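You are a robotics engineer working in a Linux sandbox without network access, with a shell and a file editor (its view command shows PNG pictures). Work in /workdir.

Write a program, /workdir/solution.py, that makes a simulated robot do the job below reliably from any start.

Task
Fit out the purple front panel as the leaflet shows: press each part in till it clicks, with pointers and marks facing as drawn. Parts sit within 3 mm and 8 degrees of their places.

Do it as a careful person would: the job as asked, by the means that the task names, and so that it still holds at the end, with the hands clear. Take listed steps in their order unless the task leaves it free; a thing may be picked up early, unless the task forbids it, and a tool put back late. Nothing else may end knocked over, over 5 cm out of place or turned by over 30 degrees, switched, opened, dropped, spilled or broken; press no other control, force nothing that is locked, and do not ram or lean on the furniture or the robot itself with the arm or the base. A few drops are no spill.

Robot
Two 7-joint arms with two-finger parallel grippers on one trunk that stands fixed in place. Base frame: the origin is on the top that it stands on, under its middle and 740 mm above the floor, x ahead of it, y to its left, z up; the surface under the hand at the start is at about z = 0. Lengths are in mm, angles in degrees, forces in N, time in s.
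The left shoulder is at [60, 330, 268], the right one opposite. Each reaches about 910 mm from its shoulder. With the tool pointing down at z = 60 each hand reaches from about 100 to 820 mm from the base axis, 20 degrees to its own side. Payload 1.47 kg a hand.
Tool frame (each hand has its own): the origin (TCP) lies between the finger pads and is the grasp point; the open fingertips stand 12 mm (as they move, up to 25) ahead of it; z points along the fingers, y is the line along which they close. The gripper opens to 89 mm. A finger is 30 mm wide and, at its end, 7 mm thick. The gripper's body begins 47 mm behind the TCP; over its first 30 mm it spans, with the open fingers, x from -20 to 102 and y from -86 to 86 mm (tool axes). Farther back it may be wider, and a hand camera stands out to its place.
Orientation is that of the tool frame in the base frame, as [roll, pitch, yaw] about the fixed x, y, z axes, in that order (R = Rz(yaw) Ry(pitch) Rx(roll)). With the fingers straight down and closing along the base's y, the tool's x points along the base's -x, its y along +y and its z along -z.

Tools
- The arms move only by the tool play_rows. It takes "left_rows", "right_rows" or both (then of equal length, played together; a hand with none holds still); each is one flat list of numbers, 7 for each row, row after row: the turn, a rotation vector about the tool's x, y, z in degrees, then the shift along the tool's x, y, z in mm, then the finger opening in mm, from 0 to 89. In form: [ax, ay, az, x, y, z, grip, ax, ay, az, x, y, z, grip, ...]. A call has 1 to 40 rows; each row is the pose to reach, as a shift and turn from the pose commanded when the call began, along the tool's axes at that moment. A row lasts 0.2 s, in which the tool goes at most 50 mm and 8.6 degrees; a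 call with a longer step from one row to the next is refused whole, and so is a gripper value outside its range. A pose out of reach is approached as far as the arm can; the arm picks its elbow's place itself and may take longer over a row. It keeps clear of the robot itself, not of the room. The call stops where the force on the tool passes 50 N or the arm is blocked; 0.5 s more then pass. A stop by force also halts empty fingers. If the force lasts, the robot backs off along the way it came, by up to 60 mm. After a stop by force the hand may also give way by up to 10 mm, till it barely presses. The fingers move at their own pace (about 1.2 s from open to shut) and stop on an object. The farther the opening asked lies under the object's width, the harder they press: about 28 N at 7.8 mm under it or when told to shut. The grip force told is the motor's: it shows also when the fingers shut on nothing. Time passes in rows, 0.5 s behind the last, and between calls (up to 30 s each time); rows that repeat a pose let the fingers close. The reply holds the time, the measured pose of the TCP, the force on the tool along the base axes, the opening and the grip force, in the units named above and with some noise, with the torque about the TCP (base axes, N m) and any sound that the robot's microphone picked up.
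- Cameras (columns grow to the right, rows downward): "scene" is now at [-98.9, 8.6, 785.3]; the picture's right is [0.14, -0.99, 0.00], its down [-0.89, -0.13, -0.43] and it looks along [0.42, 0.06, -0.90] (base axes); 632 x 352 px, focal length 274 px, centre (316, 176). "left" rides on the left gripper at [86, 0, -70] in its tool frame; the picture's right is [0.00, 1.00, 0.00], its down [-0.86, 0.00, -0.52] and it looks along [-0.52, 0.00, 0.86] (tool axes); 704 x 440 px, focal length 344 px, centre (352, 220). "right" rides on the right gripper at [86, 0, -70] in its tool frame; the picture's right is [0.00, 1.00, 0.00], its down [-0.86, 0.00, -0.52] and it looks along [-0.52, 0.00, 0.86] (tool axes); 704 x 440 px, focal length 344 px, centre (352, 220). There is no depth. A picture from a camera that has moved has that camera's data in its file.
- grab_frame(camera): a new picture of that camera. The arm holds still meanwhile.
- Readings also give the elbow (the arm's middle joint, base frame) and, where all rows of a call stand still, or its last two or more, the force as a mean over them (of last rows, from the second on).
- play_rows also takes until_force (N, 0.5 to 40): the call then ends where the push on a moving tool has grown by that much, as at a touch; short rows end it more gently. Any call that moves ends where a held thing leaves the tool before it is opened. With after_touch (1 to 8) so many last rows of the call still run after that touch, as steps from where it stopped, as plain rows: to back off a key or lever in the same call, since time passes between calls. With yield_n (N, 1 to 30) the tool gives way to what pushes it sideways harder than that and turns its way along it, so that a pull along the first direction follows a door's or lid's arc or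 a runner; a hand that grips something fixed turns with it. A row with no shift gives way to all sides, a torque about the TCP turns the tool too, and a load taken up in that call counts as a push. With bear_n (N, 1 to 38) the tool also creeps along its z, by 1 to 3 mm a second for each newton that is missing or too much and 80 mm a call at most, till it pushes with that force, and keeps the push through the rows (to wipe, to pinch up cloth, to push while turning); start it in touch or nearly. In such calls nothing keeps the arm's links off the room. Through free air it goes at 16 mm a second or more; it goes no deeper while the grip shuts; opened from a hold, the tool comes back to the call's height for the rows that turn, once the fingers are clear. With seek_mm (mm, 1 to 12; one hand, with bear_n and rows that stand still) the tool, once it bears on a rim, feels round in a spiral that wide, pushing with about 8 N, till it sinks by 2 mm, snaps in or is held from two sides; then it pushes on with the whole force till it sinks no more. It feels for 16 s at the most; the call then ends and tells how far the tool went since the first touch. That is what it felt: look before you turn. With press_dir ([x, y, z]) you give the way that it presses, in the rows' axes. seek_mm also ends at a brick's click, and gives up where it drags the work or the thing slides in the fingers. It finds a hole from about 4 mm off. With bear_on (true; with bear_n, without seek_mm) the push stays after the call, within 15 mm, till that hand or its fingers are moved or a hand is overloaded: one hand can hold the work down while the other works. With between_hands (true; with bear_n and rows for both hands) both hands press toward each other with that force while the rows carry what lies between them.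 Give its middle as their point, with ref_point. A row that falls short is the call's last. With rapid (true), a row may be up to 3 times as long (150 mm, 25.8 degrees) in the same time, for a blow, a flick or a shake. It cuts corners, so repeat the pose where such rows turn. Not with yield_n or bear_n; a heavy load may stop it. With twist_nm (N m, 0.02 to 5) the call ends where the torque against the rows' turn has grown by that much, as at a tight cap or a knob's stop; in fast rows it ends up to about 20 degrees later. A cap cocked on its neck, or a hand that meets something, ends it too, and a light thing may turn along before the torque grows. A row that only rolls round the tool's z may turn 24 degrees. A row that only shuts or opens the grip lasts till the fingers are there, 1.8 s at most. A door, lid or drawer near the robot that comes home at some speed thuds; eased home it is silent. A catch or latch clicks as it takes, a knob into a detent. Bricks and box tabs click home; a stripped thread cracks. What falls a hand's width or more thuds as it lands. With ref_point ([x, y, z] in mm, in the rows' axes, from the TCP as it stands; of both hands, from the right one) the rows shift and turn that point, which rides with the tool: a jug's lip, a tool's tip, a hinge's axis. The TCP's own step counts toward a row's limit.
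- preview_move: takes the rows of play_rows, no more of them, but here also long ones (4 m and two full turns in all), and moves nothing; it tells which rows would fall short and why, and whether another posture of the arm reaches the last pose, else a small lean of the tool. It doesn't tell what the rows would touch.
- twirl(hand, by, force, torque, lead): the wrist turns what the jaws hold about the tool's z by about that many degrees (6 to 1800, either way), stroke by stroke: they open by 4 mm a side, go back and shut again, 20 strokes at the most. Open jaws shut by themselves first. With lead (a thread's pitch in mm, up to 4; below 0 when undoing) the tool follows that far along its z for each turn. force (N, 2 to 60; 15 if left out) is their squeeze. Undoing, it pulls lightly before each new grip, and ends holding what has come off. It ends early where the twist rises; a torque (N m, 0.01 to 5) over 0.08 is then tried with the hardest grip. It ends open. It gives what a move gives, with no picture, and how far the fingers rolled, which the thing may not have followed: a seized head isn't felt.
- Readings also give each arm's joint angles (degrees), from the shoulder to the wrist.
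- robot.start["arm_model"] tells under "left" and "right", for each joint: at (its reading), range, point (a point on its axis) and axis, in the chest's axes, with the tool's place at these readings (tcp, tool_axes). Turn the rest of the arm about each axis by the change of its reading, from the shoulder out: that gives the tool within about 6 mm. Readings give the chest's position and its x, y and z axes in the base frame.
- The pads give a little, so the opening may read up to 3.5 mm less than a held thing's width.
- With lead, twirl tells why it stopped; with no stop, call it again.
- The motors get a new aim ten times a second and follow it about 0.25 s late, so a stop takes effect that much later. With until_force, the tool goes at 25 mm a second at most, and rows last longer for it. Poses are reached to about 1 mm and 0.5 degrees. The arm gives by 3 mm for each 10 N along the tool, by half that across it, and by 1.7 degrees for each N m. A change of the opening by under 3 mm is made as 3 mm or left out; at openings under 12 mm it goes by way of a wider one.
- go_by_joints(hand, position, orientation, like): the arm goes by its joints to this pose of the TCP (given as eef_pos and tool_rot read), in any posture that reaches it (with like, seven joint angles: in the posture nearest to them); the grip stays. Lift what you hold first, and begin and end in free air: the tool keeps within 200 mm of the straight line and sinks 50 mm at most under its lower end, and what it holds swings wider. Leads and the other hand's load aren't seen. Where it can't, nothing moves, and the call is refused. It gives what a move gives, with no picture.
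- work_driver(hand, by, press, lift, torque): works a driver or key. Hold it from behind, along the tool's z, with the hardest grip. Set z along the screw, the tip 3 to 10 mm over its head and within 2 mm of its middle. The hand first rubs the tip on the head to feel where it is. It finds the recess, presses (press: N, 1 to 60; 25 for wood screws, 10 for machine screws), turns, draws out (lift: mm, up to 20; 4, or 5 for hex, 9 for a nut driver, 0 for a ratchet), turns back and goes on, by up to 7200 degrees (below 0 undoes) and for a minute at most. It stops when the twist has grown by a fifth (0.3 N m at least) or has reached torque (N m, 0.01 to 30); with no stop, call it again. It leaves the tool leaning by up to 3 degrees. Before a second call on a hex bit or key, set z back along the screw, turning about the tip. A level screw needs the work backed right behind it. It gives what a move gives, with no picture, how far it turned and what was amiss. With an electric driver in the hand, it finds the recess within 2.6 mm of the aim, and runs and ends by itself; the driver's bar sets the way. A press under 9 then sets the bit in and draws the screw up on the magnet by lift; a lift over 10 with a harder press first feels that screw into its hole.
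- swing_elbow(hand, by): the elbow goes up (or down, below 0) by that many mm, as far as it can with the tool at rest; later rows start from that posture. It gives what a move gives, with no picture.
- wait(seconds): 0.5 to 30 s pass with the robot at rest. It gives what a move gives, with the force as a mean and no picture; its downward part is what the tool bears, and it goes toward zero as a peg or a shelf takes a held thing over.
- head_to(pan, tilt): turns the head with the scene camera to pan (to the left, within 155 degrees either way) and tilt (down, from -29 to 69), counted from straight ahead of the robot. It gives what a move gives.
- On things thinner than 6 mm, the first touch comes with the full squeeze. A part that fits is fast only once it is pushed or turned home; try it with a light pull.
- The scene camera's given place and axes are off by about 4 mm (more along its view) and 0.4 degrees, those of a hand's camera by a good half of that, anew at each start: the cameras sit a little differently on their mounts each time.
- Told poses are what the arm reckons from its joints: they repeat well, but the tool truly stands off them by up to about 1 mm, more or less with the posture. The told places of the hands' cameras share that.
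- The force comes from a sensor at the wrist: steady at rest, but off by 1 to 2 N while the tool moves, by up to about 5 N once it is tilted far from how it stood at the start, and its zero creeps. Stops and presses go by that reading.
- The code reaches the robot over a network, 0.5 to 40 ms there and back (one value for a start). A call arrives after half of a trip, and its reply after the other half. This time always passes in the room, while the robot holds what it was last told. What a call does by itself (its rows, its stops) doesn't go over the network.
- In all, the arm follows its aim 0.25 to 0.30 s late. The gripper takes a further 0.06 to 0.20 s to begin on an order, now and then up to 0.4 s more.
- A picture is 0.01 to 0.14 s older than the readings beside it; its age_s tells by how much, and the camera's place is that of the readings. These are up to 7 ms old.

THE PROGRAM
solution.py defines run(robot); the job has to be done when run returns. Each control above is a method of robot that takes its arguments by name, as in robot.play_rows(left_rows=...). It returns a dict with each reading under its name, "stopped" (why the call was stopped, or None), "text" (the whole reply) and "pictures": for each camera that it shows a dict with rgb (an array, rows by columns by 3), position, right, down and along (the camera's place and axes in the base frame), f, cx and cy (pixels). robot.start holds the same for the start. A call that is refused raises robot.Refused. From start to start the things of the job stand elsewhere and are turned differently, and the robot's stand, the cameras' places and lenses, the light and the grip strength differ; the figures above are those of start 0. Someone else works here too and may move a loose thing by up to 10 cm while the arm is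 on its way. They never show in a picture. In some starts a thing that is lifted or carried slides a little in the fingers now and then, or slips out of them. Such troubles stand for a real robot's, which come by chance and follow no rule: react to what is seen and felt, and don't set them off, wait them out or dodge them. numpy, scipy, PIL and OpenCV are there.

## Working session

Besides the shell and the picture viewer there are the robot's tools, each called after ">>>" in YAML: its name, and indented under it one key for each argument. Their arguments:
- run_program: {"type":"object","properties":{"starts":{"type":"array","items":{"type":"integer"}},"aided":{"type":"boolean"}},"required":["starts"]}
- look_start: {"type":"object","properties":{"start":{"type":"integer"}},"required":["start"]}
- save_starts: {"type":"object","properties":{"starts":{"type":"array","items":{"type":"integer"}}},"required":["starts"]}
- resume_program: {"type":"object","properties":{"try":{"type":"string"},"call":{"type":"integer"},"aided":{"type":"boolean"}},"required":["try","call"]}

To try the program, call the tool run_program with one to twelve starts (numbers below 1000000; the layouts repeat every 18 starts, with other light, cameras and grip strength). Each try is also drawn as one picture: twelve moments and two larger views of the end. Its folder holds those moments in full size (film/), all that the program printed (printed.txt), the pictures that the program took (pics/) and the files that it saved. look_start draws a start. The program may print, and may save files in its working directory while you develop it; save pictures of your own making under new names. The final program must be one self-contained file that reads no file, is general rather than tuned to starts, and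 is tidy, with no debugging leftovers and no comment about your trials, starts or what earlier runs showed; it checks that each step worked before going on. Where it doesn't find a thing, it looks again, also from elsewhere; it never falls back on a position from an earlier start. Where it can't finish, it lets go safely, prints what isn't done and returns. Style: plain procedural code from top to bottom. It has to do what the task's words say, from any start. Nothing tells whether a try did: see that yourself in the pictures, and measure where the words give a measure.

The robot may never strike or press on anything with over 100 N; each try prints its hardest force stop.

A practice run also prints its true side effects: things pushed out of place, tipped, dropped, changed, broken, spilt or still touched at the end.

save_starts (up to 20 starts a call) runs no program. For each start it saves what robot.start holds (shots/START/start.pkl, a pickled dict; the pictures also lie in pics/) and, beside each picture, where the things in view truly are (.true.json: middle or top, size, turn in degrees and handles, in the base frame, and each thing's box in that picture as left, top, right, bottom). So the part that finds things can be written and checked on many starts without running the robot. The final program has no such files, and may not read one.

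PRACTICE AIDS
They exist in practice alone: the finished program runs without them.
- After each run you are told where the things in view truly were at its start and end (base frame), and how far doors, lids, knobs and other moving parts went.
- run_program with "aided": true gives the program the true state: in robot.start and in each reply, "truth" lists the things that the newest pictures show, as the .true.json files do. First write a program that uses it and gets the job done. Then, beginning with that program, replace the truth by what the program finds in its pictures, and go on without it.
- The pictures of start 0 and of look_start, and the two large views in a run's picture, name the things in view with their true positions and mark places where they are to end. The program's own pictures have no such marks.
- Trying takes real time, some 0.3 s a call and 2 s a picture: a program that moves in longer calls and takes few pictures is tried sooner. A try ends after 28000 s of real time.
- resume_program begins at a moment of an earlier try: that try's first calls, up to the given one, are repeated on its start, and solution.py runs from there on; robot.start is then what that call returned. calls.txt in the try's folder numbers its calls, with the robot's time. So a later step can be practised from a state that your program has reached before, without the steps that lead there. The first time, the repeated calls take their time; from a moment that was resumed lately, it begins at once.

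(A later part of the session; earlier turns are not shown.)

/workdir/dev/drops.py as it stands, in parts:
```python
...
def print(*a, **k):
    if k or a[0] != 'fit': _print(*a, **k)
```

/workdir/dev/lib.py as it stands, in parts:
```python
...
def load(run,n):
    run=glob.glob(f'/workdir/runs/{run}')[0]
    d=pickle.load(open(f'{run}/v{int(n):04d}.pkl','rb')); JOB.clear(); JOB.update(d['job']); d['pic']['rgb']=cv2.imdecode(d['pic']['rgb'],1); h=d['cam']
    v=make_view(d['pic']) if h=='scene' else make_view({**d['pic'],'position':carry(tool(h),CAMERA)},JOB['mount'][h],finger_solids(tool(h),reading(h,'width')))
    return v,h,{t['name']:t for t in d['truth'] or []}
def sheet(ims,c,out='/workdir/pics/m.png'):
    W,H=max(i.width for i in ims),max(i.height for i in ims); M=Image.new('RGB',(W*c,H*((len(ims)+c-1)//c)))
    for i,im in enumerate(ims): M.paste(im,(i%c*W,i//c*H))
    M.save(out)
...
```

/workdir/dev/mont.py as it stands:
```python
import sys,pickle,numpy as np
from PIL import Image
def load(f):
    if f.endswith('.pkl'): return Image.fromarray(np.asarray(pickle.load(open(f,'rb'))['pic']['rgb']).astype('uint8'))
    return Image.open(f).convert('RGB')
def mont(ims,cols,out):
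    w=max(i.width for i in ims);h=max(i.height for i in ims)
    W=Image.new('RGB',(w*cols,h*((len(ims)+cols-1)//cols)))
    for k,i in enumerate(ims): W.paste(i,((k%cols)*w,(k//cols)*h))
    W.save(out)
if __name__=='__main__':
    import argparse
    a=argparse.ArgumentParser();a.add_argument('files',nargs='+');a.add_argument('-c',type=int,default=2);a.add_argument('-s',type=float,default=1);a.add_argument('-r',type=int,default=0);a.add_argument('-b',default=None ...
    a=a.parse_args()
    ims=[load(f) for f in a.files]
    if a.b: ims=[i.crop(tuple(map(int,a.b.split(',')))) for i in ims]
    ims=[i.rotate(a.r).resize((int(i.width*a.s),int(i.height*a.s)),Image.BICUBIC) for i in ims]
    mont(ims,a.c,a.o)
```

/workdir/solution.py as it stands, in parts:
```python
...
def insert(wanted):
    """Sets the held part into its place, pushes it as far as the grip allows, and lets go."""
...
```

View /workdir/pics/m.png

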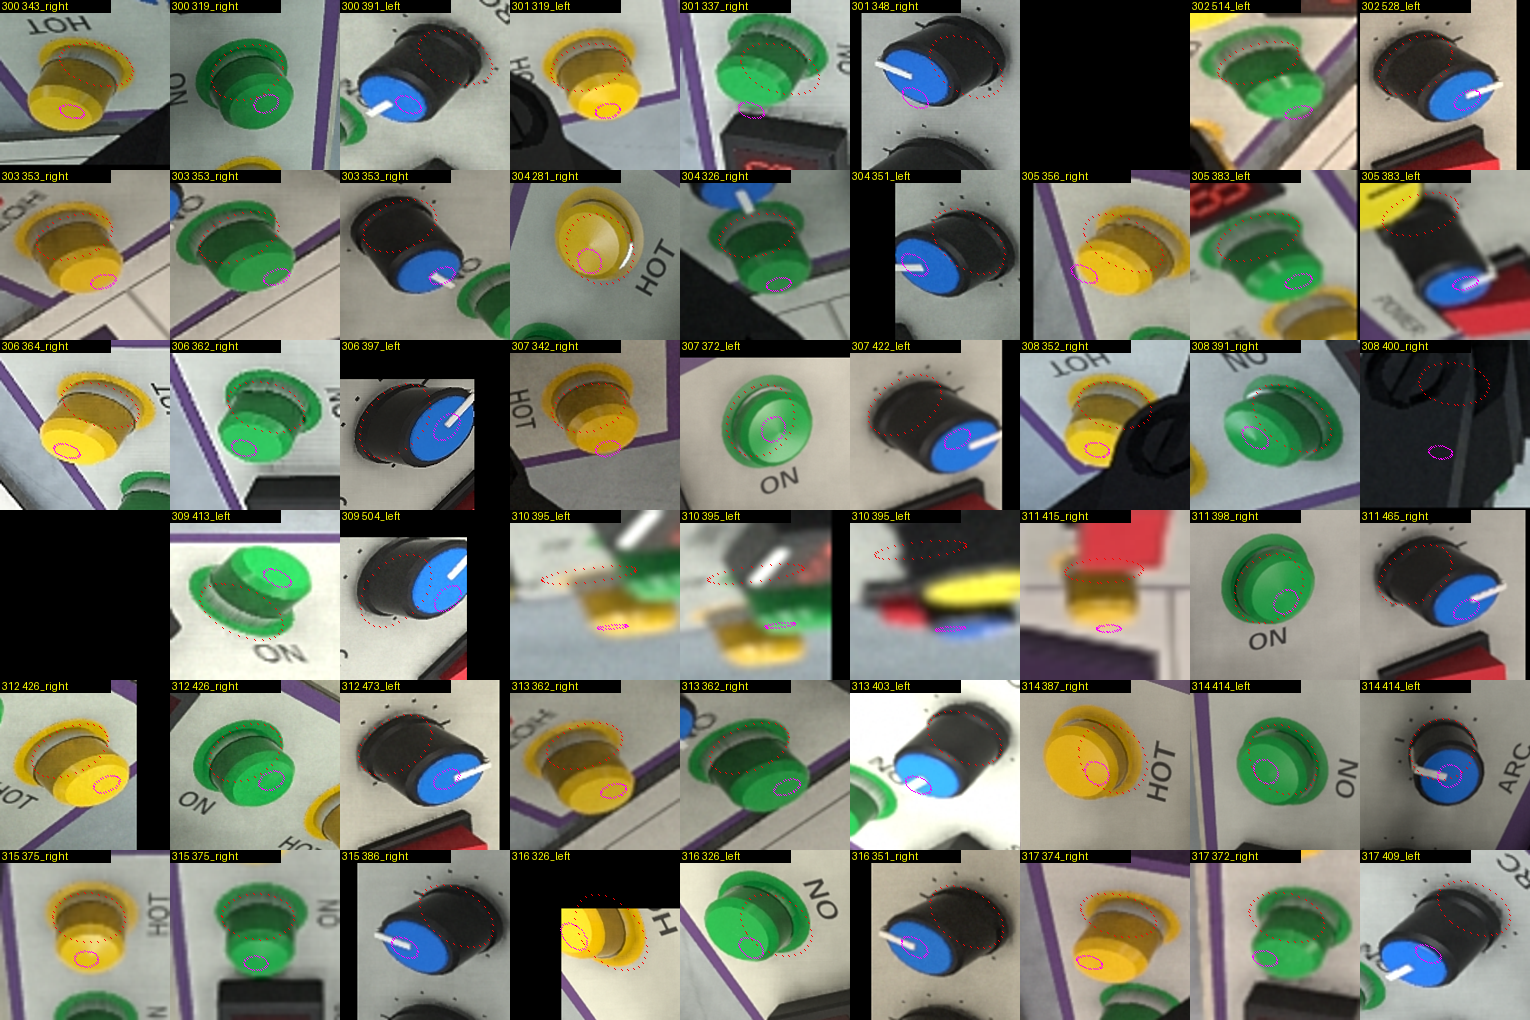

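```bash
cd /workdir; cat > dev/endcheck2.py <<'E'
import sys; sys.path.insert(0,'/workdir/dev')
from lib import *
from PIL import ImageDraw
ims=[]
for s in (302,308,310):
    r=f'/workdir/runs/028_start{s}'
    fs=sorted(glob.glob(r+'/pics/*_left.png')+glob.glob(r+'/pics/*_right.png'),key=lambda f:int(os.path.basename(f).split('_')[0]))
    fs=[f for f in fs if 150<json.load(open(f[:-4]+'.json'))['position'][2]<185][-5:-1]
    for f in fs:
        im=Image.open(f).convert('RGB').resize((480,300)); ImageDraw.Draw(im).text((4,4),f'{s} '+os.path.basename(f),fill=(255,255,0)); ims.append(im)
sheet(ims,4)
E
python3 dev/endcheck2.py
for s in 312 314; do echo == $s; cat runs/029_start$s/printed.txt; grep -n -i -E "left the|slip|thud|fell|drop" runs/029_start$s/calls.txt | cut -c1-220 | head; done
echo; for r in runs/02[89]_start*; do echo $r $(grep -c -i -E "left the|leaves|slip|thud" $r/calls.txt); done; head -5 runs/029_start312/calls.txt | cut -c1-200
grep -n -i -E "truth|open\(|pickle|debug|import " solution.py; cmp solution.py runs/029_start317/solution.py && echo same-as-run
```

```text
== 312
fit vent grille - it has not clicked
fit vent grille - it is not where it was
fit amp meter - it needs another grip
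All parts have clicked into their places.
== 314
fit red socket - it needs another grip
fit amp meter - it needs another grip
fit yellow lamp - the fingers did not close on it properly
fit yellow lamp - it needs another grip
fit red cap - it needs another grip
fit black cap - it needs another grip
All parts have clicked into their places.

runs/028_start300 0
runs/028_start301 0
runs/028_start302 0
runs/028_start303 0
runs/028_start304 0
runs/028_start305 0
runs/028_start306 0
runs/028_start307 0
runs/028_start308 0
runs/028_start309 0
runs/028_start310 0
runs/028_start311 0
runs/029_start312 0
runs/029_start313 0
runs/029_start314 0
runs/029_start315 0
runs/029_start316 0
runs/029_start317 0
1 0.1 s preview_move
2 5.4 s play_rows
3 6.6 s swing_elbow
4 8.9 s go_by_joints
5 8.9 s preview_move
9:import functools
10:import itertools
12:import cv2
13:import numpy as np
14:from scipy.ndimage import gaussian_filter1d
15:from scipy.spatial.transform import Rotation
same-as-run
```

View /workdir/pics/m.png

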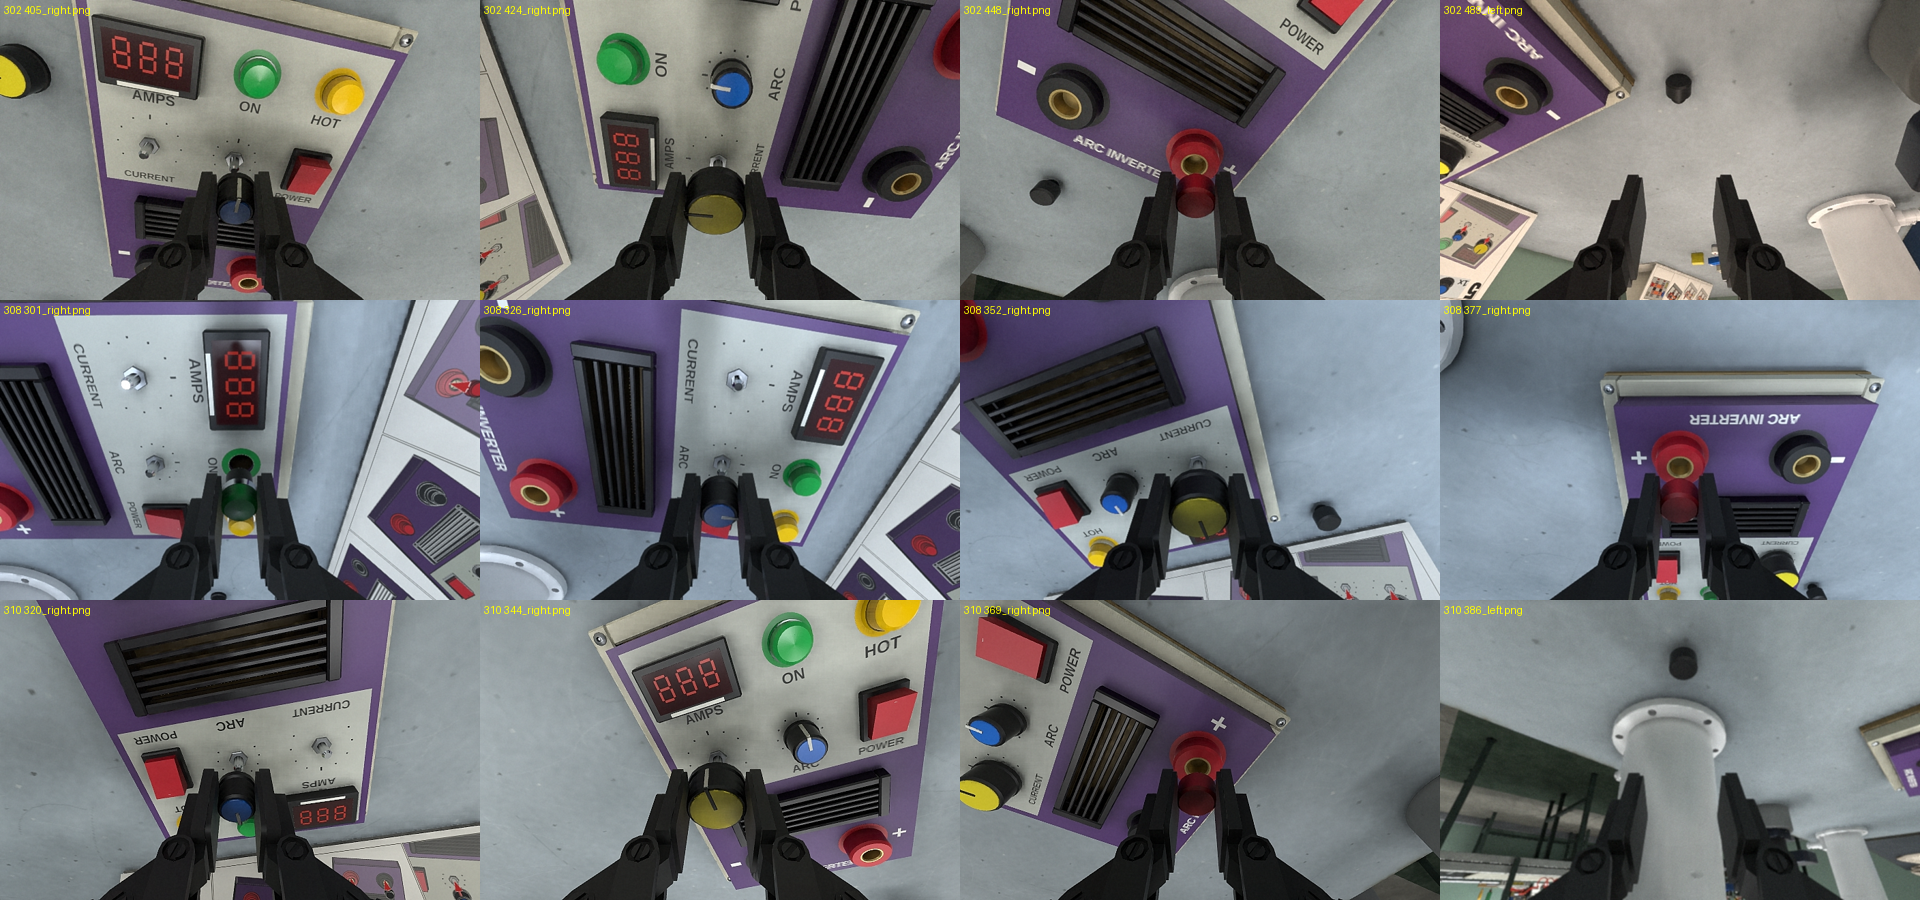

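```bash
cd /workdir; for r in runs/02[89]_start*; do grep -v -E "needs another grip|All parts have clicked" $r/printed.txt | sed "s/^/${r: -3}: /"; done; grep -l "All parts have clicked" runs/02[89]_start*/printed.txt | wc -l; python3 -c "import ast;ast.parse(open('solution.py').read());print('ok')"; cmp solution.py dev/final_v2.py && echo final
```

```text
302: fit rocker switch - it slipped out of the fingers
302: fit black cap - the fingers did not close on it properly
307: fit black socket - it is not where it was
309: fit red socket - it is not where it was
309: fit large knob - it slipped out of the fingers
310: fit red socket - it is not where it was
311: fit vent grille - it slipped out of the fingers
311: fit vent grille - it does not go into its place
312: fit vent grille - it has not clicked
312: fit vent grille - it is not where it was
314: fit yellow lamp - the fingers did not close on it properly
18
ok
final
```

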